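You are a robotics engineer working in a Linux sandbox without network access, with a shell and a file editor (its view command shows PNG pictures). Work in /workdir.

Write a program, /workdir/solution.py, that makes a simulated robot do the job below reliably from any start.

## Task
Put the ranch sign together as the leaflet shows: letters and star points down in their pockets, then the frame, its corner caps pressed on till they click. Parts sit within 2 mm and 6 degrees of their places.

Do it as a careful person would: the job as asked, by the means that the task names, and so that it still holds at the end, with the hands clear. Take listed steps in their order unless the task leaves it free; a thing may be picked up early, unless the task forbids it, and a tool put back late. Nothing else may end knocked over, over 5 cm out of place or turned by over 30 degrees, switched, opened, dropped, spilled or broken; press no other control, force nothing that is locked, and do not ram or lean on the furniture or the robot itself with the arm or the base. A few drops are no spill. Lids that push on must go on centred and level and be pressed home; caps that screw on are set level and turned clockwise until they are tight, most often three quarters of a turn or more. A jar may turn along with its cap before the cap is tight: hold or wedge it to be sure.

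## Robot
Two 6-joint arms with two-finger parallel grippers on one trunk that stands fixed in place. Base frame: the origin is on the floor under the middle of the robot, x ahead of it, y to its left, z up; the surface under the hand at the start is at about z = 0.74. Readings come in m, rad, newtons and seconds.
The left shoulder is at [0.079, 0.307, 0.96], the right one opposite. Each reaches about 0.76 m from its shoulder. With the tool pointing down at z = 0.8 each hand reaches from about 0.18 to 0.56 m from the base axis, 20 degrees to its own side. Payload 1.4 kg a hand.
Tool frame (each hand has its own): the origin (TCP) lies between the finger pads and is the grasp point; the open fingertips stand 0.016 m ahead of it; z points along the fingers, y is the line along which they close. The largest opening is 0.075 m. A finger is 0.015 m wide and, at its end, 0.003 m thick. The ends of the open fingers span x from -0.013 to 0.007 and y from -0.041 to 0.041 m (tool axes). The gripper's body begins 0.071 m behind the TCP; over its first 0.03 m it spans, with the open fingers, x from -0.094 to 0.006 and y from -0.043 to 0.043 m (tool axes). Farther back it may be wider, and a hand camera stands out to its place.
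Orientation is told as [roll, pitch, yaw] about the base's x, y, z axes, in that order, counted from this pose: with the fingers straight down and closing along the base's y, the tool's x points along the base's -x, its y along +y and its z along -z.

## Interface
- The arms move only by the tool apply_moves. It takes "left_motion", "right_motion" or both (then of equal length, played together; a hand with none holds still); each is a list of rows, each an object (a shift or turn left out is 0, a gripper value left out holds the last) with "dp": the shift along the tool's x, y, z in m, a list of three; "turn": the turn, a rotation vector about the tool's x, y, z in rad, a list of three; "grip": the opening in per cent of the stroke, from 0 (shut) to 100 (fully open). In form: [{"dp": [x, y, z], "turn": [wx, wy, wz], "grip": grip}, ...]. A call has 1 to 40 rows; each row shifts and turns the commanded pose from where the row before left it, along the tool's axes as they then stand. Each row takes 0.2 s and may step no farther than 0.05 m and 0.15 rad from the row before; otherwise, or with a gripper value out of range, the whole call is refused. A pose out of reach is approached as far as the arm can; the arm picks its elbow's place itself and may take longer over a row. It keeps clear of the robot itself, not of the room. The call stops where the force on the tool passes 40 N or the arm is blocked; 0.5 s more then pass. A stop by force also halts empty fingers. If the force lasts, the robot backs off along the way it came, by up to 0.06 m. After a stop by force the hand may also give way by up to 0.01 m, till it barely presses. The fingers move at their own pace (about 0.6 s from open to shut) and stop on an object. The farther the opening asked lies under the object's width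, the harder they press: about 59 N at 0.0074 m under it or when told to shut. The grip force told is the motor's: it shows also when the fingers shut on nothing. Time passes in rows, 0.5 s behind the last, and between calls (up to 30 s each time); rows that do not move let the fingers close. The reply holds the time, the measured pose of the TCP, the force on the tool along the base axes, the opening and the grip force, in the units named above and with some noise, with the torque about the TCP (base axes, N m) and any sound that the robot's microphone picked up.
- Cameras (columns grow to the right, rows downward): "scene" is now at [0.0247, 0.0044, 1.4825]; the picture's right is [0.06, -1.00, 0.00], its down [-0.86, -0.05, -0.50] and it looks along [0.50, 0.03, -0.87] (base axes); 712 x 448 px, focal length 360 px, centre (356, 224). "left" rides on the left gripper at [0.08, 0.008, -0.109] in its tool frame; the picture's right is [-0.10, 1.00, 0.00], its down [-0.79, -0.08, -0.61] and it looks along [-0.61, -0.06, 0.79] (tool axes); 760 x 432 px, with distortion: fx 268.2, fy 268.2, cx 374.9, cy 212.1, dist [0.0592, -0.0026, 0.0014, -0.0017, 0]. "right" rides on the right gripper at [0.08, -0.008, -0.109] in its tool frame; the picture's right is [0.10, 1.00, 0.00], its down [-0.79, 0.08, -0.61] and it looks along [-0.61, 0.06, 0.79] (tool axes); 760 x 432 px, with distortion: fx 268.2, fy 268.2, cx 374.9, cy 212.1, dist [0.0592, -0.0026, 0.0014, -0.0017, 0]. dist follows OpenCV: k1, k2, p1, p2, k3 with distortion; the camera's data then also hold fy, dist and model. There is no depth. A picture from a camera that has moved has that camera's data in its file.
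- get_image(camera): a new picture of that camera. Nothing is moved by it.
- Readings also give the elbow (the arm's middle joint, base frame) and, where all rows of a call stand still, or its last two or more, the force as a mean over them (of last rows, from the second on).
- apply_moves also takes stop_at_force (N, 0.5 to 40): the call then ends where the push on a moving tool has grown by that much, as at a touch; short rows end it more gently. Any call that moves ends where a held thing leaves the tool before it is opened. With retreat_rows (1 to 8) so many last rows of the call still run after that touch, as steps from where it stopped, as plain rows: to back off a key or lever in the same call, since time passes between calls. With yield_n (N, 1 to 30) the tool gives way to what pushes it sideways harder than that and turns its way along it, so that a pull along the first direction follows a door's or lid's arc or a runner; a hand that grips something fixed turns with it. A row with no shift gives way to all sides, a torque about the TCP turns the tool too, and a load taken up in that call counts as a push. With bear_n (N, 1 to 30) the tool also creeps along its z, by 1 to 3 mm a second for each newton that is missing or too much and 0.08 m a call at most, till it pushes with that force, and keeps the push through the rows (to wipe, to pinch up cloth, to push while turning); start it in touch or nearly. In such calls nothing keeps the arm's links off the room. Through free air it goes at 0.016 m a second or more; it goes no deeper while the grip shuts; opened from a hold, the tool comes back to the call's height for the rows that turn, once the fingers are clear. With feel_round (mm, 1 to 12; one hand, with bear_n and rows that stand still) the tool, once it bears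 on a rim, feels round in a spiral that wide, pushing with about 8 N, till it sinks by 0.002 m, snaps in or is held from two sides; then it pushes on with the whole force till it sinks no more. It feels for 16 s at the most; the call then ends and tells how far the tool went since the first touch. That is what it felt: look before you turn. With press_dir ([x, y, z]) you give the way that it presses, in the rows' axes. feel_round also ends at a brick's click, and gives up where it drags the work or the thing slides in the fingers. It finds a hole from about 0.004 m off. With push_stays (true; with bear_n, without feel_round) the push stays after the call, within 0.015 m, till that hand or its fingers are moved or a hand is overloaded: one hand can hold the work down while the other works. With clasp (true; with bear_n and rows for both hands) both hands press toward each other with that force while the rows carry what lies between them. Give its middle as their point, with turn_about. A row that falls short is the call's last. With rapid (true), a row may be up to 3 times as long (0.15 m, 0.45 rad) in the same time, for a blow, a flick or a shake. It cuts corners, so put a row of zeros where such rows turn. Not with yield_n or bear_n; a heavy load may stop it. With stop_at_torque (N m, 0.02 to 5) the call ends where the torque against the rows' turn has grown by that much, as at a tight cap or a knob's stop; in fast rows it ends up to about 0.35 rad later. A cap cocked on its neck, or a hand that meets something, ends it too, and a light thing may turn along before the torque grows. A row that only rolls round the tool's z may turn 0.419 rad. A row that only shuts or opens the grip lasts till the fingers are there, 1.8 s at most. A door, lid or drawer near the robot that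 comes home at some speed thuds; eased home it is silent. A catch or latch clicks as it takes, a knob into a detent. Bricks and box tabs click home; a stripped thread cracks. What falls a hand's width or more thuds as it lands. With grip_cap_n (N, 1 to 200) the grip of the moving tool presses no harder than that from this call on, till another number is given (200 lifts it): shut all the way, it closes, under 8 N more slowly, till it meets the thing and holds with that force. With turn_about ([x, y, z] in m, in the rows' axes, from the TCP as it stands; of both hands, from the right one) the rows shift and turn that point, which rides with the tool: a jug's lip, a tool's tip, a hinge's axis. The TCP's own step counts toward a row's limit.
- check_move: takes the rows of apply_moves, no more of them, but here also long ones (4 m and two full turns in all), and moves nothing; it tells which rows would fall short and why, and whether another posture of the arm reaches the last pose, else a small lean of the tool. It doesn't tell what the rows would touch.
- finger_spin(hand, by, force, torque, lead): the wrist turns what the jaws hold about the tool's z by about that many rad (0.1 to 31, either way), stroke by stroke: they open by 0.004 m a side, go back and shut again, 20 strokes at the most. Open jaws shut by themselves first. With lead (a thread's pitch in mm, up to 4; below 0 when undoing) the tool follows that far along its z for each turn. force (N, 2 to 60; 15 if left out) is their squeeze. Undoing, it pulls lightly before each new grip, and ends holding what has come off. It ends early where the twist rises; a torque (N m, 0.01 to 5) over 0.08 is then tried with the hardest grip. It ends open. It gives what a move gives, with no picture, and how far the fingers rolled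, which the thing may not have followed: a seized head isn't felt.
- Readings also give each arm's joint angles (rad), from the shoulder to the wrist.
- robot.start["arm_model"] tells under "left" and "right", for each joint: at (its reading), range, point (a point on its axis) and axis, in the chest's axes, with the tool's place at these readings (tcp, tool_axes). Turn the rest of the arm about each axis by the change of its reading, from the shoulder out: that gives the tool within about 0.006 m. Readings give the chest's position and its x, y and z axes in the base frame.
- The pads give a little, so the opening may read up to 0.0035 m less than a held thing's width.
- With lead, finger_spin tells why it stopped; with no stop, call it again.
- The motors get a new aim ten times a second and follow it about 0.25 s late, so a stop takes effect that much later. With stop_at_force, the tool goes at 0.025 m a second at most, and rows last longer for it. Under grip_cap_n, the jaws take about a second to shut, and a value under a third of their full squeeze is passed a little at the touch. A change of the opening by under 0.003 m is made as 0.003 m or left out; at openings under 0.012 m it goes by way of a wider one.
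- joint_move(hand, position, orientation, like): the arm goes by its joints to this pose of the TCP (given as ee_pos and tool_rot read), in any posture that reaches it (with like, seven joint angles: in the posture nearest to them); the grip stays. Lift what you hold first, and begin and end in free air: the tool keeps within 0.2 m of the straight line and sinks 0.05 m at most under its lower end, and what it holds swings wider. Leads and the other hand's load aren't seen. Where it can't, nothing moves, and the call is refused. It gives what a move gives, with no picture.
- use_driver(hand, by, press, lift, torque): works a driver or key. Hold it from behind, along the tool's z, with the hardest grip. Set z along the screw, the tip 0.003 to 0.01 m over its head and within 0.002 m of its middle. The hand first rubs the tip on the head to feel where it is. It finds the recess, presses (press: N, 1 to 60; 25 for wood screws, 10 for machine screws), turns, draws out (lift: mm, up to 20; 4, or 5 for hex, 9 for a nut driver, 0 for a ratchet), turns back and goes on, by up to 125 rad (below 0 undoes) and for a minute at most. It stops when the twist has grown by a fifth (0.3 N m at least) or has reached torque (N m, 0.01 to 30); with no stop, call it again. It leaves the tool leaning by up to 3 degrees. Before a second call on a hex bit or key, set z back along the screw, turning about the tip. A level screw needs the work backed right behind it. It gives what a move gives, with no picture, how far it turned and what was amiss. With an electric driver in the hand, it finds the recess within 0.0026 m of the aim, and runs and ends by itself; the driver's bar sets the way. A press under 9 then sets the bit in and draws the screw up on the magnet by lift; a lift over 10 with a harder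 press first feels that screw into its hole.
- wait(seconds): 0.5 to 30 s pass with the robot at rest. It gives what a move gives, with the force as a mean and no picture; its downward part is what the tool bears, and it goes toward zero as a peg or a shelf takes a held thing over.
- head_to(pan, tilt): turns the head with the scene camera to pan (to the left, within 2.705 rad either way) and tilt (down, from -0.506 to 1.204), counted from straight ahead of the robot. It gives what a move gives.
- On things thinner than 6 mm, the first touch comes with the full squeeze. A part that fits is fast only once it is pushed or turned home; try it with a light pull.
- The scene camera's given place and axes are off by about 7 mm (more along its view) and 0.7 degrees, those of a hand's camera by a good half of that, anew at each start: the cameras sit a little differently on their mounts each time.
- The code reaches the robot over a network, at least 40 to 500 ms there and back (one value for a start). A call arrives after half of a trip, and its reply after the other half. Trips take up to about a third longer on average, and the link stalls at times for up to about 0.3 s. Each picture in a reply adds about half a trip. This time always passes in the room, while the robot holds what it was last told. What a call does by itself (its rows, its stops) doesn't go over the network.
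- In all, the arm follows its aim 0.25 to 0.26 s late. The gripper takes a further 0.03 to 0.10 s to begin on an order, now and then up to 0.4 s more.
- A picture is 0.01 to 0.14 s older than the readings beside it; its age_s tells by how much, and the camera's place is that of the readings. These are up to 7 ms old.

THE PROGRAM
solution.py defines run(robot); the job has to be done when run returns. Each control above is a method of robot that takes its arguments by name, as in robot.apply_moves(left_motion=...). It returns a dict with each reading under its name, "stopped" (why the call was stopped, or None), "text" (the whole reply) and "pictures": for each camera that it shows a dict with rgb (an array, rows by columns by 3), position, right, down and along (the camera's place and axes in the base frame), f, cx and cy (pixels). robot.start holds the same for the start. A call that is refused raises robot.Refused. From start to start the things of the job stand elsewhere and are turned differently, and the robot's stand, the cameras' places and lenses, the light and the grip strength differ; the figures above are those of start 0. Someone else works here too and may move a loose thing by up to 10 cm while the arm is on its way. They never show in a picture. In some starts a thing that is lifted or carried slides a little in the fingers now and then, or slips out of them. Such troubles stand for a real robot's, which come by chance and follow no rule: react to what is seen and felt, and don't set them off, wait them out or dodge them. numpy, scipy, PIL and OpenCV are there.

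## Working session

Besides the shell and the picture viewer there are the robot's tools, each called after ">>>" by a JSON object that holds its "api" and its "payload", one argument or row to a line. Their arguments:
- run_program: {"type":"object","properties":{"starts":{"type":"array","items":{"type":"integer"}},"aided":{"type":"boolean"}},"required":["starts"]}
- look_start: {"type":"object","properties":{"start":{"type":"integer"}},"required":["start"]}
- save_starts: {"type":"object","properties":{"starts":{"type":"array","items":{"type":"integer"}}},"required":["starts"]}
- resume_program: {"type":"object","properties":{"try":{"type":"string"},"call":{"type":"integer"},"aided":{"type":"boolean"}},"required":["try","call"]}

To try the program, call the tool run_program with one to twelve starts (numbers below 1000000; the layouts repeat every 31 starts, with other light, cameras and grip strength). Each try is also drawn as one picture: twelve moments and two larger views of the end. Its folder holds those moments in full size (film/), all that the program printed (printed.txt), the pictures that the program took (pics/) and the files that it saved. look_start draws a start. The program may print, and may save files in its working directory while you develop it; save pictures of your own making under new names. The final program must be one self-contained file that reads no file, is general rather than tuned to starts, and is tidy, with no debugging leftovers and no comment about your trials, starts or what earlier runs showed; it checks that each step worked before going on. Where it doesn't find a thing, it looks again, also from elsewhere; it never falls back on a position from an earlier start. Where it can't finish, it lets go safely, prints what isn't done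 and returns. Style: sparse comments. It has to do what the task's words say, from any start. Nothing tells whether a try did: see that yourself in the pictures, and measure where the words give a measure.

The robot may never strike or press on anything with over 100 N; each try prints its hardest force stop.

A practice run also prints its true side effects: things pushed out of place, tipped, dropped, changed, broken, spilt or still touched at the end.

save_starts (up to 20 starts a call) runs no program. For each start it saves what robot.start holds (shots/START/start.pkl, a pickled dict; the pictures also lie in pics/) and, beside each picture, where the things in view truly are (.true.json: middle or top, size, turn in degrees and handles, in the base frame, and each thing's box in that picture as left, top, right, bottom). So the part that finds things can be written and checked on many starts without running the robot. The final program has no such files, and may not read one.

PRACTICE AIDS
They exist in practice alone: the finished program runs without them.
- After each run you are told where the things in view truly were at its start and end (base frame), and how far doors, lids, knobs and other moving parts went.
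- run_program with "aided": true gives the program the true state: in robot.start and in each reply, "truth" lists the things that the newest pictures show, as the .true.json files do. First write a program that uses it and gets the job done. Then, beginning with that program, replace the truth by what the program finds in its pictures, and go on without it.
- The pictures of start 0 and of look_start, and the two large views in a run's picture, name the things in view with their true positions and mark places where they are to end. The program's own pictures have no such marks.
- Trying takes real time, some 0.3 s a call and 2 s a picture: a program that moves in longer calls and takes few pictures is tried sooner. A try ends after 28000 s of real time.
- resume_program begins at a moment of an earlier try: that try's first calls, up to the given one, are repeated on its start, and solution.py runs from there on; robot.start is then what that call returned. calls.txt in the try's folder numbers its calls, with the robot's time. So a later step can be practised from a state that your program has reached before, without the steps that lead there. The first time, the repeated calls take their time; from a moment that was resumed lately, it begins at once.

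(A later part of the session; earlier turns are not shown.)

>>> {"api": "run_program", "payload": {
  "starts": [238,239,240,241,242,243]
}}

```text
start 238: the program ran to its end; ended at 1020 s after 491 calls; force stops 0; side effects: none; picture: runs/051_start238/film.png
truly, at the start (base frame, m): wooden r letter middle [0.224, 0.058, 0.749], turned -28.0 degrees; wooden a letter middle [0.268, -0.209, 0.749], turned -76.0 degrees; wooden n letter middle [0.262, -0.326, 0.749], turned -120.0 degrees; wooden c letter middle [0.453, -0.052, 0.749], turned 25.0 degrees; wooden h letter middle [0.423, -0.133, 0.749], turned 69.0 degrees; star point middle [0.52, -0.051, 0.751], turned -178.0 degrees; star point middle [0.316, -0.038, 0.751], turned -150.0 degrees; star point middle [0.323, -0.095, 0.751], turned -103.0 degrees; star point middle [0.239, -0.139, 0.751], turned -19.0 degrees; star point middle [0.545, -0.194, 0.751], turned -54.0 degrees; short frame rail middle [0.331, 0.424, 0.748], turned 11.0 degrees; long frame rail middle [0.366, 0.581, 0.748], turned 7.0 degrees; short frame rail middle [0.363, 0.514, 0.748], turned -1.0 degrees; long frame rail middle [0.401, 0.693, 0.748], turned 18.0 degrees; corner cap middle [0.452, 0.008, 0.748], turned -174.0 degrees; corner cap middle [0.568, 0.008, 0.748], turned -38.0 degrees
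truly, at the end (base frame, m): wooden r letter middle [0.332, 0.302, 0.762], turned -90.0 degrees; wooden a letter middle [0.332, 0.251, 0.762], turned -90.0 degrees; wooden n letter middle [0.332, 0.2, 0.762], turned 90.0 degrees; wooden c letter middle [0.331, 0.149, 0.762], turned -90.0 degrees; wooden h letter middle [0.331, 0.098, 0.762], turned 90.0 degrees; star point middle [0.425, 0.172, 0.764], turned -163.0 degrees; star point middle [0.445, 0.2, 0.764], turned -90.0 degrees; star point middle [0.425, 0.228, 0.764], turned -18.0 degrees; star point middle [0.392, 0.217, 0.764], turned 54.0 degrees; star point middle [0.393, 0.183, 0.764], turned 126.0 degrees; short frame rail middle [0.386, 0.051, 0.766], turned 0.0 degrees; long frame rail middle [0.489, 0.2, 0.766], turned -90.0 degrees; short frame rail middle [0.386, 0.349, 0.766], turned 0.0 degrees; long frame rail middle [0.283, 0.2, 0.766], turned -90.0 degrees; corner cap middle [0.489, 0.349, 0.783], turned 10.0 degrees; corner cap middle [0.283, 0.349, 0.783], turned -163.0 degrees

start 239: the program ran to its end; ended at 1298 s after 660 calls; force stops 0; side effects: none; picture: runs/051_start239/film.png
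truly, at the start (base frame, m): wooden r letter middle [0.295, -0.266, 0.749], turned -54.0 degrees; wooden a letter middle [0.495, -0.088, 0.749], turned -10.0 degrees; wooden n letter middle [0.453, -0.192, 0.749], turned 73.0 degrees; wooden c letter middle [0.362, -0.163, 0.749], turned -59.0 degrees; wooden h letter middle [0.379, -0.27, 0.749], turned 3.0 degrees; star point middle [0.222, -0.062, 0.751], turned -79.0 degrees; star point middle [0.2, 0.047, 0.751], turned -54.0 degrees; star point middle [0.519, -0.284, 0.751], turned -94.0 degrees; star point middle [0.55, 0.002, 0.751], turned 148.0 degrees; star point middle [0.523, -0.196, 0.751], turned -4.0 degrees; short frame rail middle [0.458, 0.41, 0.748], turned 14.0 degrees; long frame rail middle [0.44, 0.491, 0.748], turned 0.0 degrees; short frame rail middle [0.335, 0.621, 0.748], turned 2.0 degrees; long frame rail middle [0.349, 0.548, 0.748], turned 5.0 degrees; corner cap middle [0.225, -0.193, 0.748], turned -87.0 degrees; corner cap middle [0.291, -0.078, 0.748], turned 166.0 degrees
truly, at the end (base frame, m): wooden r letter middle [0.332, 0.251, 0.762], turned -90.0 degrees; wooden a letter middle [0.331, 0.2, 0.762], turned -90.0 degrees; wooden n letter middle [0.331, 0.149, 0.762], turned 90.0 degrees; wooden c letter middle [0.331, 0.098, 0.762], turned -90.0 degrees; wooden h letter middle [0.332, 0.047, 0.762], turned -91.0 degrees; star point middle [0.425, 0.122, 0.764], turned -162.0 degrees; star point middle [0.424, 0.177, 0.764], turned -18.0 degrees; star point middle [0.392, 0.167, 0.764], turned 54.0 degrees; star point middle [0.445, 0.15, 0.764], turned -90.0 degrees; star point middle [0.392, 0.132, 0.764], turned 125.0 degrees; short frame rail middle [0.386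, 0.0, 0.766], turned 0.0 degrees; long frame rail middle [0.489, 0.15, 0.766], turned -90.0 degrees; short frame rail middle [0.386, 0.298, 0.766], turned 0.0 degrees; long frame rail middle [0.282, 0.149, 0.766], turned -90.0 degrees; corner cap middle [0.225, -0.193, 0.748], turned -87.0 degrees; corner cap middle [0.291, -0.078, 0.748], turned 166.0 degrees
Not done: still to be placed are long rail x1, cap x4

start 240: the program ran to its end; ended at 851 s after 418 calls; force stops 0; side effects: none; picture: runs/051_start240/film.png
truly, at the start (base frame, m): wooden r letter middle [0.311, -0.279, 0.749], turned 45.0 degrees; wooden a letter middle [0.222, -0.333, 0.749], turned -148.0 degrees; wooden n letter middle [0.556, -0.206, 0.749], turned -117.0 degrees; wooden c letter middle [0.468, -0.173, 0.749], turned -176.0 degrees; wooden h letter middle [0.276, -0.442, 0.749], turned 81.0 degrees; star point middle [0.606, -0.407, 0.751], turned -171.0 degrees; star point middle [0.279, -0.17, 0.751], turned 175.0 degrees; star point middle [0.54, -0.302, 0.751], turned 97.0 degrees; star point middle [0.557, -0.134, 0.751], turned -68.0 degrees; star point middle [0.353, -0.403, 0.751], turned 96.0 degrees; short frame rail middle [0.386, 0.29, 0.748], turned -6.0 degrees; long frame rail middle [0.4, 0.488, 0.748], turned 12.0 degrees; short frame rail middle [0.374, 0.342, 0.748], turned 0.0 degrees; long frame rail middle [0.403, 0.392, 0.748], turned 3.0 degrees; corner cap middle [0.391, -0.267, 0.748], turned 144.0 degrees; corner cap middle [0.463, -0.375, 0.748], turned 95.0 degrees
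truly, at the end (base frame, m): wooden r letter middle [0.331, 0.151, 0.762], turned -90.0 degrees; wooden a letter middle [0.33, 0.1, 0.762], turned -90.0 degrees; wooden n letter middle [0.33, 0.049, 0.762], turned -90.0 degrees; wooden c letter middle [0.33, -0.002, 0.762], turned -90.0 degrees; wooden h letter middle [0.33, -0.053, 0.762], turned 90.0 degrees; star point middle [0.443, 0.049, 0.764], turned -91.0 degrees; star point middle [0.391, 0.066, 0.764], turned 54.0 degrees; star point middle [0.391, 0.032, 0.764], turned 126.0 degrees; star point middle [0.424, 0.077, 0.764], turned -17.0 degrees; star point middle [0.423, 0.021, 0.764], turned -162.0 degrees; short frame rail middle [0.385, 0.198, 0.766], turned 0.0 degrees; long frame rail middle [0.282, 0.05, 0.766], turned -90.0 degrees; short frame rail middle [0.384, -0.1, 0.766], turned 0.0 degrees; long frame rail middle [0.488, 0.049, 0.766], turned -90.0 degrees; corner cap middle [0.281, -0.1, 0.783], turned 84.0 degrees; corner cap middle [0.488, 0.198, 0.783], turned -113.0 degrees

start 241: the program ran to its end; ended at 1026 s after 520 calls; force stops 0; side effects: none; picture: runs/051_start241/film.png
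truly, at the start (base frame, m): wooden r letter middle [0.29, -0.453, 0.749], turned 78.0 degrees; wooden a letter middle [0.41, -0.236, 0.749], turned -71.0 degrees; wooden n letter middle [0.395, -0.405, 0.749], turned 97.0 degrees; wooden c letter middle [0.227, -0.319, 0.749], turned 155.0 degrees; wooden h letter middle [0.25, -0.539, 0.749], turned -115.0 degrees; star point middle [0.599, -0.313, 0.751], turned -116.0 degrees; star point middle [0.347, -0.522, 0.751], turned -155.0 degrees; star point middle [0.325, -0.285, 0.751], turned -105.0 degrees; star point middle [0.219, -0.147, 0.751], turned 145.0 degrees; star point middle [0.311, -0.347, 0.751], turned -173.0 degrees; short frame rail middle [0.289, 0.219, 0.748], turned 175.0 degrees; long frame rail middle [0.385, 0.352, 0.748], turned 1.0 degrees; short frame rail middle [0.346, 0.298, 0.748], turned -1.0 degrees; long frame rail middle [0.414, 0.459, 0.748], turned 5.0 degrees; corner cap middle [0.533, -0.298, 0.748], turned 154.0 degrees; corner cap middle [0.549, -0.049, 0.748], turned 112.0 degrees
truly, at the end (base frame, m): wooden r letter middle [0.331, 0.101, 0.762], turned -90.0 degrees; wooden a letter middle [0.331, 0.051, 0.762], turned -90.0 degrees; wooden n letter middle [0.332, 0.0, 0.762], turned 90.0 degrees; wooden c letter middle [0.331, -0.051, 0.762], turned -90.0 degrees; wooden h letter middle [0.331, -0.102, 0.762], turned -90.0 degrees; star point middle [0.444, -0.001, 0.764], turned -90.0 degrees; star point middle [0.424, -0.027, 0.764], turned -162.0 degrees; star point middle [0.392, 0.017, 0.764], turned 54.0 degrees; star point middle [0.392, -0.018, 0.764], turned 126.0 degrees; star point middle [0.424, 0.027, 0.764], turned -19.0 degrees; short frame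 rail middle [0.385, 0.149, 0.766], turned 180.0 degrees; long frame rail middle [0.282, 0.0, 0.766], turned -90.0 degrees; short frame rail middle [0.385, -0.15, 0.766], turned 0.0 degrees; long frame rail middle [0.489, -0.001, 0.766], turned -90.0 degrees; corner cap middle [0.489, 0.149, 0.783], turned 63.0 degrees; corner cap middle [0.283, 0.149, 0.783], turned 161.0 degrees

start 242: the program ran to its end; ended at 1031 s after 506 calls; force stops 0; side effects: none; picture: runs/051_start242/film.png
truly, at the start (base frame, m): wooden r letter middle [0.484, -0.342, 0.749], turned -72.0 degrees; wooden a letter middle [0.689, -0.204, 0.749], turned -137.0 degrees; wooden n letter middle [0.248, 0.08, 0.749], turned -161.0 degrees; wooden c letter middle [0.357, -0.118, 0.749], turned -33.0 degrees; wooden h letter middle [0.312, -0.269, 0.749], turned 121.0 degrees; star point middle [0.474, -0.089, 0.751], turned -57.0 degrees; star point middle [0.524, -0.172, 0.751], turned -65.0 degrees; star point middle [0.351, -0.381, 0.751], turned -30.0 degrees; star point middle [0.694, -0.342, 0.751], turned 90.0 degrees; star point middle [0.416, -0.221, 0.751], turned 36.0 degrees; short frame rail middle [0.478, 0.408, 0.748], turned 173.0 degrees; long frame rail middle [0.417, 0.492, 0.748], turned -7.0 degrees; short frame rail middle [0.422, 0.666, 0.748], turned -24.0 degrees; long frame rail middle [0.508, 0.556, 0.748], turned 1.0 degrees; corner cap middle [0.588, 0.204, 0.748], turned -62.0 degrees; corner cap middle [0.23, -0.103, 0.748], turned 23.0 degrees
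truly, at the end (base frame, m): wooden r letter middle [0.381, 0.252, 0.762], turned -90.0 degrees; wooden a letter middle [0.381, 0.202, 0.762], turned -90.0 degrees; wooden n letter middle [0.381, 0.151, 0.762], turned -90.0 degrees; wooden c letter middle [0.381, 0.1, 0.762], turned -90.0 degrees; wooden h letter middle [0.381, 0.048, 0.762], turned 91.0 degrees; star point middle [0.493, 0.151, 0.764], turned -90.0 degrees; star point middle [0.474, 0.123, 0.764], turned -162.0 degrees; star point middle [0.441, 0.134, 0.764], turned 127.0 degrees; star point middle [0.441, 0.168, 0.764], turned 53.0 degrees; star point middle [0.474, 0.178, 0.764], turned -17.0 degrees; short frame rail middle [0.435, 0.002, 0.766], turned -180.0 degrees; long frame rail middle [0.538, 0.151, 0.766], turned -90.0 degrees; short frame rail middle [0.435, 0.3, 0.766], turned 0.0 degrees; long frame rail middle [0.331, 0.151, 0.766], turned -90.0 degrees; corner cap middle [0.332, 0.299, 0.783], turned -162.0 degrees; corner cap middle [0.538, 0.3, 0.783], turned 24.0 degrees

start 243: the program ran to its end; ended at 1036 s after 484 calls; force stops 0; side effects: none; picture: runs/051_start243/film.png
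truly, at the start (base frame, m): wooden r letter middle [0.432, -0.242, 0.749], turned 78.0 degrees; wooden a letter middle [0.565, -0.239, 0.749], turned -103.0 degrees; wooden n letter middle [0.559, -0.363, 0.749], turned 28.0 degrees; wooden c letter middle [0.318, 0.014, 0.749], turned -167.0 degrees; wooden h letter middle [0.349, -0.244, 0.749], turned -167.0 degrees; star point middle [0.752, -0.36, 0.751], turned 71.0 degrees; star point middle [0.312, -0.102, 0.751], turned -73.0 degrees; star point middle [0.464, -0.319, 0.751], turned 153.0 degrees; star point middle [0.325, -0.165, 0.751], turned 7.0 degrees; star point middle [0.366, -0.36, 0.751], turned -45.0 degrees; short frame rail middle [0.317, 0.216, 0.748], turned -90.0 degrees; long frame rail middle [0.486, 0.585, 0.748], turned -7.0 degrees; short frame rail middle [0.425, 0.403, 0.748], turned 176.0 degrees; long frame rail middle [0.49, 0.516, 0.748], turned 4.0 degrees; corner cap middle [0.702, -0.2, 0.748], turned 145.0 degrees; corner cap middle [0.522, -0.137, 0.748], turned -1.0 degrees
truly, at the end (base frame, m): wooden r letter middle [0.43, 0.203, 0.762], turned -90.0 degrees; wooden a letter middle [0.431, 0.152, 0.762], turned -90.0 degrees; wooden n letter middle [0.43, 0.101, 0.762], turned 90.0 degrees; wooden c letter middle [0.43, 0.05, 0.762], turned -90.0 degrees; wooden h letter middle [0.431, -0.001, 0.762], turned 90.0 degrees; star point middle [0.544, 0.101, 0.764], turned -90.0 degrees; star point middle [0.491, 0.084, 0.764], turned 126.0 degrees; star point middle [0.524, 0.129, 0.764], turned -18.0 degrees; star point middle [0.492, 0.118, 0.764], turned 54.0 degrees; star point middle [0.524, 0.074, 0.764], turned -162.0 degrees; short frame rail middle [0.485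, 0.25, 0.766], turned 0.0 degrees; long frame rail middle [0.588, 0.101, 0.766], turned -90.0 degrees; short frame rail middle [0.484, -0.048, 0.766], turned -180.0 degrees; long frame rail middle [0.381, 0.101, 0.766], turned -90.0 degrees; corner cap middle [0.588, -0.048, 0.783], turned 155.0 degrees; corner cap middle [0.382, -0.048, 0.783], turned 18.0 degrees
```

```bash
cd /workdir; cat runs/051_start239/printed.txt; wc -l runs/051_start239/calls.txt; ls runs/051_start239; ls runs/051_start239/pics | wc -l; ls runs/051_start239/film; head -5 runs/051_start239/calls.txt
```

```text
Not done: still to be placed are long rail x1, cap x4
660 runs/051_start239/calls.txt
calls.txt
film
film.png
pics
printed.txt
solution.py
350
00_0s.png
01_49s.png
02_88s.png
03_148s.png
04_249s.png
05_342s.png
06_539s.png
07_648s.png
08_812s.png
09_966s.png
10_1085s.png
11_1298s.png
1 1.5 s joint_move
2 2.8 s joint_move
3 4.1 s head_to
4 4.2 s get_image
5 9.5 s apply_moves
```

View /workdir/runs/051_start239/film.png

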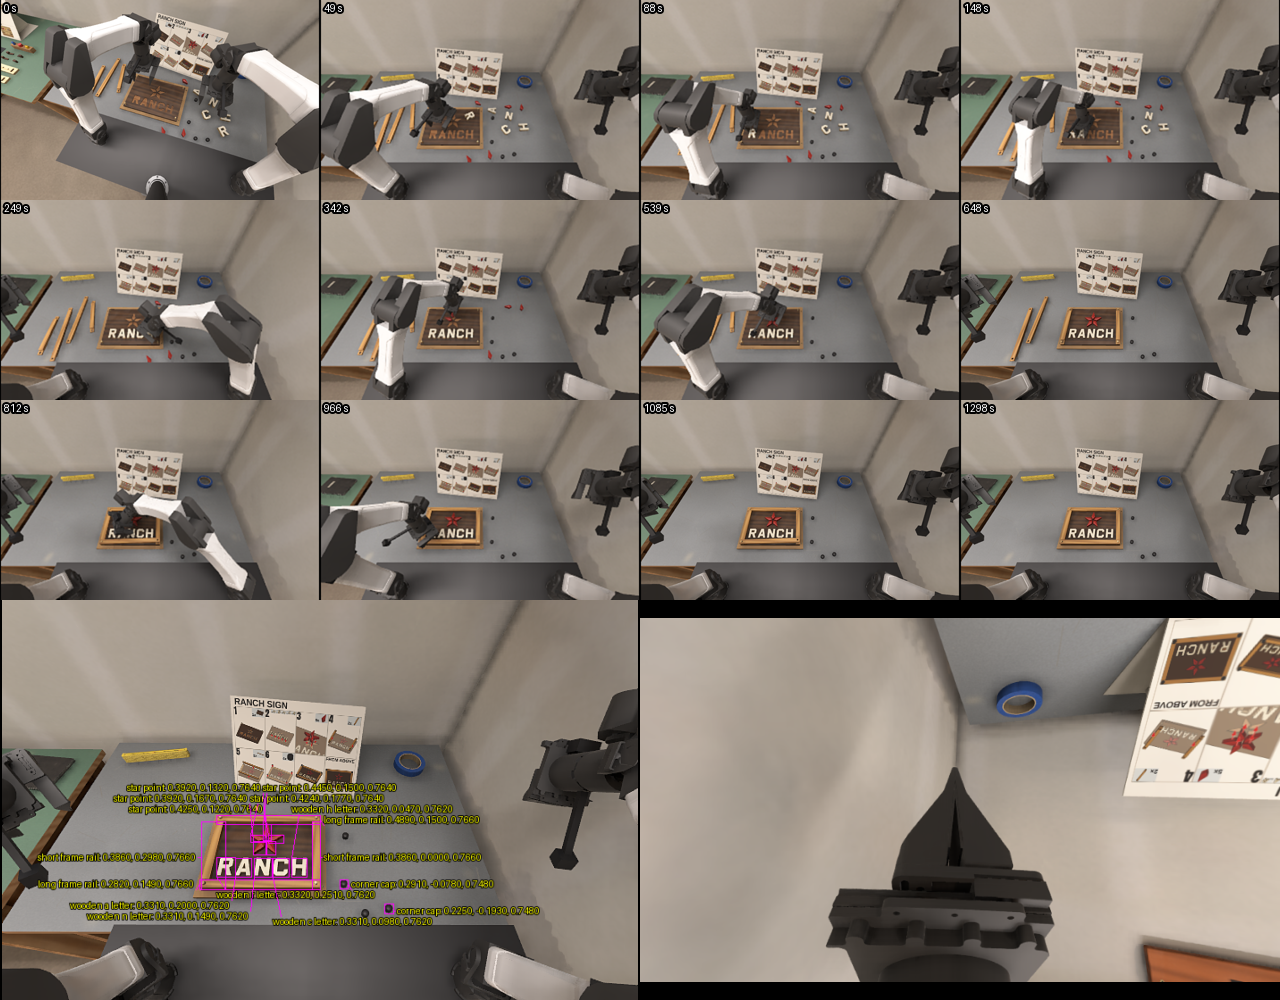

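```bash
cd /workdir; cat src/i_job.py
```

```text
# ---------------------------------------------------------------- the job

STAGES = (LETTER_KINDS, [STAR], [SHORT], [LONG], [CAP])
PARKS = {"left": tool((0.28, 0.49, 1.08), 0.72, 0.7), "right": tool((0.33, -0.39, 1.08), -0.32, 0.7)}
HEAD_TURNS = ((0.0, 0.95), (0.25, 1.0), (-0.25, 0.9))
STILL = (0, 0, 0)
RUBS = ((0, 0), (4, 0), (-4, 0), (0, 0), (0, 4), (0, -4), (0, 0), (4, 0), (-4, 0), (0, 0))
SWEEP = ((4, 0, 0), (5, 12, -0.12), (10, -12, -0.35), (5, 0, -0.45))
MISHAPS = (Trouble, ValueError, IndexError, cv2.error)


class Job:
    def __init__(self, robot):
        self.link = Link(robot)
        self.arms = [Arm(self.link, side) for side in PARKS]
        self.bench, self.busy, self.last, self.stale = None, None, None, True
        self.ready, self.sour, self.setbacks, self.lost = set(), Counter(), [], []

    def move_to(self, arm, T, opening=None):
        arm.travel(T, self.bench.blocks(arm.held), opening)

    def park(self):
        if self.busy:
            self.move_to(self.busy, PARKS[self.busy.side])
        self.busy = None

    def look(self):
        """Finds the loose parts anew with the head's camera. Those that have moved are doubted."""
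        self.park()
        hands = [apply(arm.at, HAND_POINTS + HAND_OPENS * arm.width) for arm in self.arms]
        first, before = self.bench is None, []
        if not first:
            before = self.bench.loose()
            self.bench.parts = [p for p in self.bench.parts if p.place is not None or p.sure]
        for pan, tilt in HEAD_TURNS:
            self.link.call("head_to", pan=pan, tilt=tilt)
            survey = Survey(self.link.picture("scene"), self.bench, hands)
            if survey.camera is not None:
                break
        else:
            raise Trouble("the board isn't in sight")
        bench, found = survey.bench, survey.loose_parts()
        for part in found:
            part.doubted = not first and not any(alike(part, p) for p in before if not p.doubted)
        bench.parts += found
        self.lost += [p for p in before if not any(alike(p, other) for other in bench.parts)]
        bench.others = survey.obstacles(bench.parts)
        self.bench, self.stale = bench, False
        note('look', bench.board[:2, 3], len(bench.parts), len(bench.others), bool(bench.leaflet), [(p.kind.name, round(float(p.score), 2), p.doubted) for p in found if p.score < 0.7 or p.doubted])  #DEV

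    def search(self, kinds):
        """Looks with the hands' cameras for parts that the head's doesn't show: where they were, then all over."""
        for part in self.lost[::-1]:
            if part.kind.whole in self.bench.lacking(kinds):
                self.lost.remove(part)
                self.bench.parts.append(part)
                return self.examine(part)
        for arm in sorted(self.arms, key=lambda arm: arm is not self.busy):
            self.use(arm)
            for far, heading, lean in ((0.34, -0.5, 0), (0.38, 0.15, 0), (0.5, -0.2, 0.4)):
                spot = arm.body.shoulder + rz(heading * arm.sign) @ (far, 0, -0.03)
                self.move_to(arm, tool(spot, heading * arm.sign, lean), 0)
                sight = Sight(self.bench, arm)
                sight.board(1)
                hand = apply(arm.at, np.vstack([shape.V for shape in sight.hand]))
                found = Survey(sight.view, self.bench, [hand], arm.body.camera(), kinds).loose_parts()
                note('search', [(p.kind.name, round(float(p.score), 2), p.T[:2, 3]) for p in found])  #DEV
                for part in found:
                    part.doubted = True
                self.bench.parts += found
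                if found:
                    return
        self.bench.ruled_out, self.stale = [], True

    def examine(self, part):
        """Sees from close by how a doubted part lies, or rules it out."""
        used, guess = [], Part(part.kind, part.T)
        note('%.0f' % self.link.now['clock'], 'EXAMINE', part.kind.name, part.T[:2, 3], end=' ')  #DEV
        self.setbacks.append(guess)
        for _ in range(2):
            arm, T = viewpoint(self.bench, self.arms, self.busy, part.T[:3, 3], used)
            self.use(arm)
            self.move_to(arm, T, STROKE)
            sight = Sight(self.bench, arm)
            sight.board(1)
            if sight.recognise(part):
                note('is', ([part.kind.whole] + TUMBLED).index(part.kind), truth_of(part, part.T))  #DEV
                part.sure, part.doubted = True, False
                return
            part.kind, part.T, used = guess.kind, guess.T, [T]
        note('RULED OUT', truth_of(part, part.T))  #DEV
        self.bench.parts.remove(part)
        self.bench.ruled_out.append(guess)
        self.stale = True

    def use(self, arm):
        """Lets this arm work; the first time, it looks at the board from several sides to learn where it is."""
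        if self.busy is not arm:
            self.park()
        self.busy = arm
        if arm in self.ready:
            return
        way = (self.bench.board[:3, 3] - arm.body.shoulder)[:2]
        far, heading, seen = norm(way), np.arctan2(way[1], way[0]), 0
        for k, (short, most, z, turn, lean) in enumerate(((0.12, 0.42, 0.89, 0, 0), (0.05, 0.47, 0.84, 0.7, 0),
                                                          (0.05, 0.47, 0.84, -0.7, 0), (0, 0.58, 0.83, 0, 0.55))):
            spot = arm.body.shoulder[:2] + way / far * np.clip(far - short, 0.27, most)
            poses = np.array([tool((*spot, z), heading + turn * arm.sign, lean + 0.15 * more) for more in range(4)])
            self.move_to(arm, poses[np.argmin(strain(arm, poses, 0.012) + np.arange(4))])
            sight = Sight(self.bench, arm)
            if k == 0:
                sight.own_hand()
            seen += sight.board(8)
        note('calibrated', arm.side, seen)  #DEV
        if seen < 3:
            raise Trouble("the hand's camera doesn't find the board")
        self.ready.add(arm)

    def find(self, arm, part, T, opening):
        """Goes to the tool pose T and finds the part from there."""
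        self.move_to(arm, T, opening)
        sight = Sight(self.bench, arm)
        sight.board(1)
        start = part.T
        for loose in (5, 12):
            turn = bool(part.kind.period) * loose * 0.025 / max(part.kind.radius, 0.025) + 0.01
            arm.body.mark(start, spread(loose, loose, 0, 0, 0, turn))
            if sight.lying(part):
                return
        raise Trouble("the part isn't where it was")

    def lies_as_thought(self, move):
        """Looks at a part from where it is to be taken, which tells its sides apart best."""
        arm, part, lie = move.arm, move.part, move.part.kind
        self.move_to(arm, shift(z=RISE) @ move.start @ move.hold, STROKE)
        sight = Sight(self.bench, arm)
        sight.board(1)
        if not sight.recognise(part):
            part.kind, part.T = lie, move.start
        return part.kind is lie and abs(lie.period and wrap(yaw_of(inv(move.start) @ part.T), lie.period)) < 0.7

    def take(self, move):
        arm, part, grasp, hold = move.arm, move.part, move.grasp, move.hold
        part.T = move.start
        gap = room(self.bench.blocks(part), np.array([part.T @ hold]), grasp.width + 0.008)[0]
        spare = np.clip(0.006 + 2 * gap, 0.005, 0.014) + 0.012 * tilt_of(move.skew)
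        self.find(arm, part, shift(z=RISE) @ part.T @ hold, grasp.width + spare)
        pinch = apply(inv(grasp.T), grasp.pinch)
        arm.lower(part.T @ hold, pinch)
        Sight(self.bench, arm).lying(part)
        if arm.land(part.T @ hold, pinch) > 0.005:
            raise Trouble("the fingers don't get down round the part")
        for force in (12, 200):
            arm.grip(0, force)
            note('w%.1f' % ((arm.width - grasp.width) * 1e3), end=' ')  #DEV
            if not -0.004 - 0.005 * (part.kind in TUMBLED) < arm.width - grasp.width < (0.002 if force > 12 else 0.005):
                arm.grip(grasp.width + 0.01)
                raise Trouble("the fingers didn't close on the part")
        note()  #DEV
        arm.held, arm.grasp = part, grasp.squeezed(inv(arm.at) @ part.T)
        arm.taken, self.link.clicked = arm.grasp, False

    def hover(self, arm, T):
        """Brings the held part to T and measures it and the board from there."""
        T = T @ inv(arm.grasp)
        if norm((arm.at - T)[:2, 3]) < 0.02:
            arm.go(shift(z=T[2, 3] - arm.at[2, 3]) @ arm.at, 0.01)
            arm.go(T)
        else:
            self.move_to(arm, T)
        if arm.width < 0.009:
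            raise Trouble("the part has left the fingers")
        sight = Sight(self.bench, arm)
        sight.board()
        if arm.held.kind not in TUMBLED:
            sight.in_hand()

    def let_go(self, arm, T, spare):
        part, arm.held = arm.held, None
        part.T, part.sure = T, True
        arm.grip(arm.width + spare)
        arm.go(shift(z=RISE) @ arm.at, 0.012)

    def set_down(self, arm, T):
        """Sets the held part on the table. A tilted one is pulled over as the jaws, just ajar, are drawn off it."""
        self.hover(arm, shift(z=0.012) @ T)
        down, middle, push = shift(z=-0.001) @ T @ inv(arm.grasp), arm.grasp[:3, 3], (0, 0, -2.5)
        arm.work([(4, down, STILL, middle), (3, down, push, middle)])
        note('down', mmdeg(inv(T) @ arm.at @ arm.grasp))  #DEV
        if tilt_of(T) < 0.1:
            return self.let_go(arm, level(arm.at @ arm.grasp, T[2, 3]), 0.009)
        part, arm.held, way = arm.held, None, T[:3, 2] * (1, 1, 0)
        part.T = T
        self.doubt(part)
        steps = [(3, down, push, middle), (12, shift(*WITHDRAWAL * way) @ down, push + 2.8 * way, middle)]
        arm.work(steps, opening=arm.width + 0.003)
        arm.go(shift(z=RISE) @ arm.at, 0.012)

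    def doubt(self, part):
        part.sure, part.doubted, self.stale = False, True, True

    def seat(self, arm, goal, entry):
        """Dips one corner into the pocket, slides it home, lays the part level and wiggles it down."""
        back, corner, middle = inv(arm.grasp), apply(arm.grasp, entry.point), arm.grasp[:3, 3]
        axes = goal[:3, :3] @ np.array([-entry.across, -entry.along, (0, 0, -1), np.cross(entry.across, (0, 0, 1))]).T
        home = (0, 0, -POCKET, 0)
        steps = [(5, (1, 1, -1, 1), (0, 0, 0, 0), corner), (2, (1, 1, -1.2, 1), (0, 0, 2.5, 0), corner),
                 (4, (0, 1, -2.5, 1), (3, 0.5, 2.5, 0), corner), (4, (0, 0, -4, 1), (1.5, 3.5, 3, 0), corner),
                 (5, (0, 0, -POCKET, 0.4), (2, 2, 4, 0), corner), (3, home, (0, 0, 5, 0), middle)]
        steps += [(2, (*home, yaw), (a, 0, 6, b), middle)
                  for yaw, a, b in ((2, -2.5, 0), (-2, 0, 2.5), (-2, 2.5, 0), (2, 0, -2.5))]
        steps += [(3, home, (0, 0, 2, 0), middle)]
        arm.work([(rows, goal @ entry.pose(*state) @ back, axes @ force, point) for rows, state, force, point in steps])
        note('end', mmdeg(inv(goal) @ arm.at @ arm.grasp), end=' ')  #DEV
        return (arm.at @ arm.grasp - goal)[2, 3] < (0.002 if arm.held.kind is STAR else 0.0032)

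    def thread(self, arm, goal, entry):
        """Catches the pin with the part's near hole, then any other pin with its far hole, and sinks it."""
        back, mouth, span = inv(arm.grasp), apply(arm.grasp, entry.point), -2 * entry.point[0]
        axes, link, bias = goal[:3, :3] * (entry.way, 1, -1), self.link, np.zeros(3)

        def play(steps, share=0.0):
            """Tells where the hole's mouth has got to, counted from the pin's top as the entry counts."""
            point, aim = apply(arm.grasp, entry.point + (share * span, 0, 0)), shift(*axes @ bias * MM) @ goal
            arm.work([(rows, aim @ entry.pose(*state) @ back, axes @ force, point) for rows, state, force in steps])
            at = (apply(inv(goal) @ arm.at, mouth) - (entry.point[0], 0, entry.top)) * (entry.way, 1, 1) / MM
            note('(%.1f %.1f %.1f)' % tuple(at), end=' ')  #DEV
            return at

        def wiggle(state, side, down, y=0.0):
            return [(1, state, (side * np.cos(a), side * np.sin(a) + y, down)) for a in np.arange(1, 9) * np.pi / 4]

        for y in (0, 2.2, -2.2):
            for again in range(3):
                *spot, touch = play([(3, (-3.5, y, 4, 1), STILL)] * bool(y or again) + [(5, (-3.5, y, -2.5, 1), STILL)])
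                miss = np.subtract(spot, (-3.5, y))
                bias[:2] = np.clip(bias[:2] - 0.6 * miss, -7, 7)
                if -3 < miss[0] < 2.5 and abs(miss[1]) < 2:
                    break
            note('S', end='')  #DEV
            steps, beyond = [(1, (-3.5, y, touch, 1), (0, 0, 1.8))], (5, y, touch - 1.2, 1)
            for push in (1.5, 3.5, 5.5):
                if play(steps + [(6 if steps else 3, beyond, (push, 0, 1.8))])[0] > -1.5:
                    break
                steps = []
            level_off = (1.5, y, min(touch, 0) - 6, 0.4 * bool(span))
            steps = [(4, level_off, (1.5, 0, 2.5)), *wiggle(level_off, 1.5, 2.5), (1, level_off, (0, 0, 1.5))]
            *spot, sunk = play(steps)
            caught = sunk < max(min(touch - 3.2, -3.5), -6)
            if caught or link.clicked:
                break
        if not link.clicked and (not caught or norm(spot) > 6.5):
            play([(3, (0, 0, 3, 0.5), STILL)])
            return link.clicked
        if not span:
            for force in (12, 20, 28):
                if not link.clicked:
                    play([(4, (0, 0, -8.5, 0), (0, 0, force)), (1, (0, 0, -8.5, 0), (0, 0, force))])
            play([(3, (0, 0, -8.5, 0), (0, 0, 1))])
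            if not link.clicked:
                play([(3, (0, 0, -4, 0), STILL)])
            return link.clicked
        play([(rows, (0, 0, -6.5, tilt, aside * MM / span), (0, 0, 1.5)) for rows, aside, tilt in SWEEP], 0.3)
        tilt, outward = SWEEP[-1][2], np.sign(axes[:, 1] @ (goal - self.bench.board)[:3, 3])
        yaw = outward * 0.012 * (arm.held.kind is LONG)
        end = (0, 0, -entry.depth, tilt, yaw)
        shoves = [(3, (way, 0, -entry.depth, tilt - 0.05 * k, yaw), (4 * way, outward, 3))
                  for k, way in enumerate((1, -1, 1, -1))]
        rest = (3, (0, 0, -entry.depth, 0), (0, 0, 1))
        play([(6, end, (0, 0, 1.5)), *wiggle(end, 3, 2.5, outward), *shoves, rest], 0.1)
        note('end', mmdeg(inv(goal) @ arm.at @ arm.grasp), end=' ')  #DEV
        return norm((arm.at @ arm.grasp - goal)[:2, 3]) < 0.0065

    def fit_in(self, move):
        arm, part, goal = move.arm, move.part, move.end
        for k in range(3):
            entry = move.entries[k % len(move.entries)]
            note('  try', ENTRIES[part.kind].index(entry), end=' ')  #DEV
            self.hover(arm, goal @ entry.hover)
            clicked = part.kind is CAP and self.link.clicked
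            if clicked or (self.seat if isinstance(entry, Entry) else self.thread)(arm, goal, entry):
                note('HOME')  #DEV
                part.place = move.place
                self.let_go(arm, goal, 0.005)
                if part.kind is not CAP and not self.shows_home(arm, [part]):
                    self.inspect([part])
                note('  LEFT', part.place is not None, truth_of(part, goal))  #DEV
                return
            note('FAIL')  #DEV
        raise Trouble("the part doesn't go in")

    def shows_home(self, arm, parts):
        """Those of these placed parts that the hand's camera shows flat down in their places."""
        sight = Sight(self.bench, arm)
        arm.body.P[21:27, 21:27] += np.diag(spread(1, 1, 1, 0.3, 0.3, 0.3) ** 2)
        found, home = sight.board(), []
        for part in parts:
            rise, part.shown = sight.rise(part)
            if found and rise < (0.003 if part.kind in RAILS else 0.0023):
                home.append(part)
        return home

    def inspect(self, parts):
        """Looks at each end of these placed parts; what doesn't show home from two sides is loose again."""
        spots = [(p, apply(p.T, (x, 0, 0))) for p in parts
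                 for x in ((-0.8 * p.kind.radius, 0.8 * p.kind.radius) if p.kind in RAILS else (0,))]
        doubted = []
        while spots:
            part, point = spots[0]
            arm, T = viewpoint(self.bench, self.arms, self.busy, point, [T for p, T in doubted if p is part])
            self.use(arm)
            self.move_to(arm, T, STROKE)
            near = [spot for spot in spots if norm(spot[1] - point) < 0.065]
            home = self.shows_home(arm, {p for p, _ in near})
            note('inspected', part.kind.name, len(home), len(near))  #DEV
            spots = [s for s in spots if not (s[0] in home and any(s is n for n in near))]
            if part not in home:
                doubted.append((part, T))
                if sum(p is part for p, _ in doubted) == 2:
                    note('LOOSE', part.kind.name, truth_of(part, part.T))  #DEV
                    part.T, part.place, part.doubted = part.shown, None, True
                    spots = [s for s in spots if s[0] is not part]

    def put_down(self, move):
        """Gets rid of a part that is still in the hand."""
        arm, part = move.arm, move.part
        try:
            if part.kind is CAP and self.link.clicked:
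                part.place = move.place
                self.let_go(arm, move.end, 0.005)
            elif arm.width > move.grasp.width - 0.009:
                planner = Planner(self.bench, self.arms, part, self.sour)
                way = planner.refuge(np.where([hold == (arm, move.grasp) for hold in planner.holds], 0, np.inf))
                self.set_down(arm, way[1] if way else move.start)
        except MISHAPS:
            arm.grip(move.grasp.width + 0.01)
        finally:
            arm.held = None

    def carry(self, move):
        arm, part = move.arm, move.part
        note('%.0f' % self.link.now['clock'], part.kind.name, arm.side, 'lean', round(move.grasp.lean / DEG), *['SKEW', round(tilt_of(move.skew) / DEG)] * bool(tilt_of(move.skew) > .01), 'to', move.place, end=' ')  #DEV
        self.use(arm)
        try:
            handled_rail = part.kind in RAILS and part.sure and not self.bench.pinned(part)
            if (part.kind in TUMBLED or handled_rail) and not self.lies_as_thought(move):
                note('OTHER LIE')  #DEV
                return
            self.take(move)
            if move.place is None:
                self.set_down(arm, move.end)
            else:
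                self.fit_in(move)
            self.last = part
        except MISHAPS:
            note('\nTROUBLE', *mishap())  #DEV
            self.sour[arm, move.grasp] += 2
            if arm.held:
                self.put_down(move)
            if part.place is None:
                self.doubt(part)
            self.stale = True

    def draw(self, drag):
        arm, part, tip = drag.arm, drag.part, drag.point
        note('%.0f' % self.link.now['clock'], 'DRAG', part.kind.name, arm.side, round(tilt_of(drag.hand @ pose(DOWN)) / DEG), part.T[:2, 3], drag.touch * 1e3, end=' ')  #DEV
        self.use(arm)
        try:
            self.find(arm, part, shift(z=0.035) @ drag.start, 0)
            arm.go(shift(z=0.01) @ drag.start)
            Sight(self.bench, arm).lying(part)
            note('over', (apply(arm.at, tip) - apply(drag.start, tip)) * 1e3, end=' ')  #DEV
            down = np.array([0, 0, -2.0])
            arm.work([(4, drag.start, STILL, tip), (2, drag.start, down, tip)])
            note('on', (apply(arm.at, tip) - apply(drag.start, tip)) * 1e3, end=' ')  #DEV
            Sight(self.bench, arm)  #DEV
            arm.work([(14, drag.stroke @ drag.start, down - drag.out, tip)])
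            note('off', (apply(arm.at, tip) - apply(drag.start, tip)) * 1e3)  #DEV
            Sight(self.bench, arm)  #DEV
            arm.go(shift(*RISE * np.array([0, 0, 1]) + 0.004 * drag.out) @ arm.at, 0.012)
        finally:
            self.doubt(part)

    def tamp(self, part, arm, press):
        """Rubs a rail that has stuck on its pins down into its place."""
        place, goal = self.bench.pinned(part)
        note('%.0f' % self.link.now['clock'], 'TAMP', arm.side, round(press.lean / DEG), mmdeg(inv(goal) @ part.T), end=' ')  #DEV
        self.use(arm)
        self.move_to(arm, shift(z=0.02) @ part.T @ press.T, 0)
        Sight(self.bench, arm).board(1)
        start, tip, down = part.T @ press.T, apply(inv(press.T), press.pinch), np.array([0, 0, -3.0])
        steps = [(4, shift(z=0.004) @ start, STILL, tip), (3, start, down, tip)]
        for spot in RUBS:
            way = goal[:3, :2] @ spot
            steps.append((4, shift(*way * MM) @ goal @ press.T, down + 0.5 * way, tip))
        arm.work(steps)
        note(truth_of(part, goal))  #DEV
        arm.go(shift(z=RISE) @ arm.at, 0.012)
        part.T, part.place = goal, place
        self.inspect([part])

    def advance(self, kinds):
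        """Takes one step with the handiest loose part of these kinds."""
        bench = self.bench
        tried = {p: sum(alike(p, spot) for spot in self.setbacks) for p in bench.loose(kinds)}
        parts = sorted(tried, key=lambda p: (tried[p] // 3, p is not self.last, p.T[2, 3] < FACE_Z - 0.01,
                                             KINDS.index(p.kind.whole), norm((p.T - bench.board)[:2, 3])))
        for part in parts:
            if part.doubted:
                return self.examine(part)
            move = tried[part] % 5 != 4 and Planner(bench, self.arms, part, self.sour).best()
            stuck = part.kind is LONG and bench.pinned(part) and (tried[part] % 3 == 2 or not move)
            press = stuck and best_press(bench, self.arms, part)
            if press:
                return self.tamp(part, *press)
            if move:
                return self.carry(move)
        for part in parts:
            drag = not bench.pinned(part) and best_drag(bench, self.arms, part)
            if drag:
                return self.draw(drag)
        for part in parts:
            self.doubt(part)
        if not parts:
            self.search(kinds)

    def complete(self, kinds):
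        """Works till all parts of these kinds show home."""
        checked, self.stale = False, True
        for _ in range(8 * sum(len(kind.places) for kind in kinds) + 12):
            try:
                if self.stale:
                    self.look()
                if self.bench.lacking(kinds):
                    checked = False
                    self.advance(kinds)
                elif checked or kinds == [CAP]:
                    return True
                else:
                    self.inspect([p for kind in kinds for p in self.bench.placed(kind).values()])
                    checked = True
            except MISHAPS:
                note('\nTROUBLE!', *mishap())  #DEV
                self.stale = True
        return False

    def run(self):
        for arm in self.arms:
            try:
                arm.jump(PARKS[arm.side])
            except Trouble:
                arm.go(PARKS[arm.side], 0.04)
        done = all(self.complete(kinds) for kinds in dev_stages(STAGES))
        for _ in range(3):
            with suppress(*MISHAPS):
                self.park()
        if not done:
            lacking = Counter(kind.name for kind in (self.bench.lacking(KINDS) if self.bench else KINDS))
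            listed = ", ".join(f"{name} x{n}" for name, n in lacking.items())
            print("Not done:", f"still to be placed are {listed}" if listed else "the last check didn't succeed")


def run(robot):
    Job(robot).run()
```

```bash
cd /workdir; awk '$2>640' runs/051_start239/calls.txt | awk '{printf "%s:%s:%s ", $1, $2, substr($4,1,5)} END{print ""}'; ls runs/051_start239/pics | tail -150 | grep png | tr '\n' ' '
```

```text
346:643.0:apply 347:643.1:get_i 348:646.5:apply 349:647.6:head_ 350:647.7:get_i 351:651.2:apply 352:651.3:get_i 353:653.2:apply 354:654.5:apply 355:654.6:get_i 356:656.0:apply 357:658.3:apply 358:659.6:apply 359:664.4:apply 360:664.5:get_i 361:667.1:apply 362:669.5:apply 363:671.7:apply 364:675.1:apply 365:680.7:apply 366:687.3:apply 367:688.3:apply 368:689.3:apply 369:691.1:apply 370:691.1:get_i 371:696.1:apply 372:696.2:get_i 373:698.1:apply 374:699.5:apply 375:699.5:get_i 376:701.6:apply 377:703.4:apply 378:705.2:apply 379:706.2:apply 380:708.0:apply 381:709.3:apply 382:714.1:apply 383:714.1:get_i 384:716.7:apply 385:718.9:apply 386:722.3:apply 387:727.9:apply 388:734.5:apply 389:735.5:apply 390:736.8:apply 391:738.6:apply 392:738.7:get_i 393:741.6:apply 394:741.6:get_i 395:746.0:apply 396:751.0:apply 397:751.0:get_i 398:753.9:apply 399:754.0:get_i 400:759.2:apply 401:764.0:apply 402:764.1:get_i 403:766.2:apply 404:767.6:apply 405:767.7:get_i 406:769.0:apply 407:770.8:apply 408:772.1:apply 409:773.9:apply 410:775.1:apply 411:775.1:get_i 412:777.8:apply 413:780.0:apply 414:783.4:apply 415:789.0:apply 416:795.6:apply 417:796.6:apply 418:798.0:apply 419:799.8:apply 420:799.9:get_i 421:802.8:apply 422:802.8:get_i 423:807.2:apply 424:812.2:apply 425:812.3:get_i 426:815.1:apply 427:815.2:get_i 428:818.0:apply 429:818.1:get_i 430:820.0:apply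 431:820.0:get_i 432:825.2:apply 433:826.2:head_ 434:826.3:get_i 435:831.5:apply 436:831.6:get_i 437:837.4:apply 438:842.2:apply 439:842.3:get_i 440:844.0:apply 441:844.1:get_i 442:846.1:apply 443:847.5:apply 444:847.6:get_i 445:848.9:apply 446:850.7:apply 447:852.0:apply 448:853.6:apply 449:854.6:apply 450:854.6:get_i 451:857.1:apply 452:859.5:apply 453:861.7:apply 454:865.1:apply 455:870.7:apply 456:877.3:apply 457:878.3:apply 458:879.4:apply 459:881.2:apply 460:881.3:get_i 461:885.6:apply 462:885.7:get_i 463:888.8:apply 464:888.9:get_i 465:892.4:apply 466:892.5:get_i 467:897.1:apply 468:902.1:apply 469:902.2:get_i 470:905.1:apply 471:905.2:get_i 472:910.6:apply 473:915.4:apply 474:915.5:get_i 475:917.2:apply 476:917.3:get_i 477:919.4:apply 478:920.8:apply 479:920.9:get_i 480:923.0:apply 481:924.0:apply 482:925.8:apply 483:926.6:apply 484:928.4:apply 485:929.8:apply 486:929.9:get_i 487:932.7:apply 488:934.9:apply 489:938.3:apply 490:943.9:apply 491:950.5:apply 492:951.5:apply 493:953.3:apply 494:955.1:apply 495:955.2:get_i 496:959.4:apply 497:959.5:get_i 498:962.4:apply 499:962.5:get_i 500:965.9:apply 501:966.0:get_i 502:970.4:apply 503:975.5:apply 504:975.6:get_i 505:978.4:apply 506:978.4:get_i 507:983.8:apply 508:988.6:apply 509:988.6:get_i 510:990.4:apply 511:990.5:get_i 512:992.4:apply 513:993.8:apply 514:993.9:get_i 515:995.2:apply 516:996.8:apply 517:998.1:apply 518:999.9:apply 519:1001.1:apply 520:1001.3:get_i 521:1003.9:apply 522:1006.0:apply 523:1009.5:apply 524:1015.1:apply 525:1021.7:apply 526:1022.7:apply 527:1023.6:apply 528:1025.4:apply 529:1025.5:get_i 530:1028.5:apply 531:1028.6:get_i 532:1033.0:apply 533:1038.0:apply 534:1038.1:get_i 535:1041.0:apply 536:1041.1:get_i 537:1046.7:apply 538:1051.5:apply 539:1051.6:get_i 540:1053.4:apply 541:1053.5:get_i 542:1055.7:apply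 543:1057.0:apply 544:1057.1:get_i 545:1058.5:apply 546:1061.1:apply 547:1062.1:apply 548:1067.3:apply 549:1068.4:head_ 550:1068.5:get_i 551:1074.0:apply 552:1074.1:get_i 553:1077.0:apply 554:1077.0:get_i 555:1078.8:apply 556:1078.9:get_i 557:1084.0:apply 558:1085.1:head_ 559:1085.2:get_i 560:1090.5:apply 561:1090.6:get_i 562:1096.6:apply 563:1101.2:apply 564:1101.3:get_i 565:1110.1:apply 566:1112.3:apply 567:1114.1:apply 568:1115.9:apply 569:1116.0:get_i 570:1119.5:apply 571:1119.6:get_i 572:1123.4:apply 573:1123.5:get_i 574:1126.1:apply 575:1126.2:get_i 576:1128.3:apply 577:1129.7:apply 578:1129.8:get_i 579:1131.2:apply 580:1133.0:apply 581:1133.8:apply 582:1135.6:apply 583:1136.8:apply 584:1136.9:get_i 585:1139.6:apply 586:1141.8:apply 587:1145.2:apply 588:1150.8:apply 589:1157.5:apply 590:1158.4:apply 591:1160.6:apply 592:1162.4:apply 593:1162.5:get_i 594:1165.5:apply 595:1165.5:get_i 596:1169.9:apply 597:1174.9:apply 598:1175.0:get_i 599:1178.0:apply 600:1178.1:get_i 601:1183.7:apply 602:1188.5:apply 603:1188.6:get_i 604:1190.4:apply 605:1190.5:get_i 606:1192.6:apply 607:1194.0:apply 608:1194.1:get_i 609:1195.5:apply 610:1198.3:apply 611:1199.3:apply 612:1204.3:apply 613:1205.3:head_ 614:1205.4:get_i 615:1210.9:apply 616:1211.0:get_i 617:1216.9:apply 618:1221.7:apply 619:1221.7:get_i 620:1223.5:apply 621:1223.6:get_i 622:1225.7:apply 623:1227.1:apply 624:1227.2:get_i 625:1229.5:apply 626:1230.5:apply 627:1232.1:apply 628:1233.4:apply 629:1235.2:apply 630:1236.6:apply 631:1236.6:get_i 632:1239.3:apply 633:1241.7:apply 634:1243.9:apply 635:1247.3:apply 636:1252.9:apply 637:1259.5:apply 638:1260.5:apply 639:1261.5:apply 640:1263.3:apply 641:1263.3:get_i 642:1266.2:apply 643:1266.3:get_i 644:1270.6:apply 645:1275.6:apply 646:1275.7:get_i 647:1278.6:apply 648:1278.7:get_i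 649:1281.2:apply 650:1281.3:get_i 651:1283.3:apply 652:1283.4:get_i 653:1285.4:apply 654:1286.8:apply 655:1286.8:get_i 656:1288.2:apply 657:1290.0:apply 658:1291.3:apply 659:1293.4:apply 660:1297.6:apply 
449_left.png 453_left.png 459_left.png 468_left.png 470_left.png 474_right.png 476_right.png 478_right.png 480_right.png 483_scene.png 485_right.png 488_left.png 490_left.png 493_left.png 499_left.png 510_left.png 512_left.png 514_left.png 516_left.png 519_right.png 521_right.png 524_left.png 527_left.png 530_left.png 537_left.png 546_left.png 548_left.png 550_left.png 553_left.png 556_right.png 558_right.png 561_left.png 563_left.png 566_left.png 572_left.png 582_left.png 584_left.png 587_right.png 589_right.png 592_left.png 594_left.png 597_left.png 603_scene.png 605_right.png 607_right.png 609_right.png 612_scene.png 614_right.png 617_left.png 622_left.png 624_left.png 626_left.png 628_left.png 631_left.png 637_left.png 647_left.png 649_left.png 652_right.png 654_right.png 657_left.png 659_left.png 662_left.png 668_scene.png 670_right.png 673_left.png 675_left.png 678_left.png 685_left.png 695_left.png 697_left.png 701_right.png 703_right.png 705_right.png 707_right.png 710_right.png 
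```

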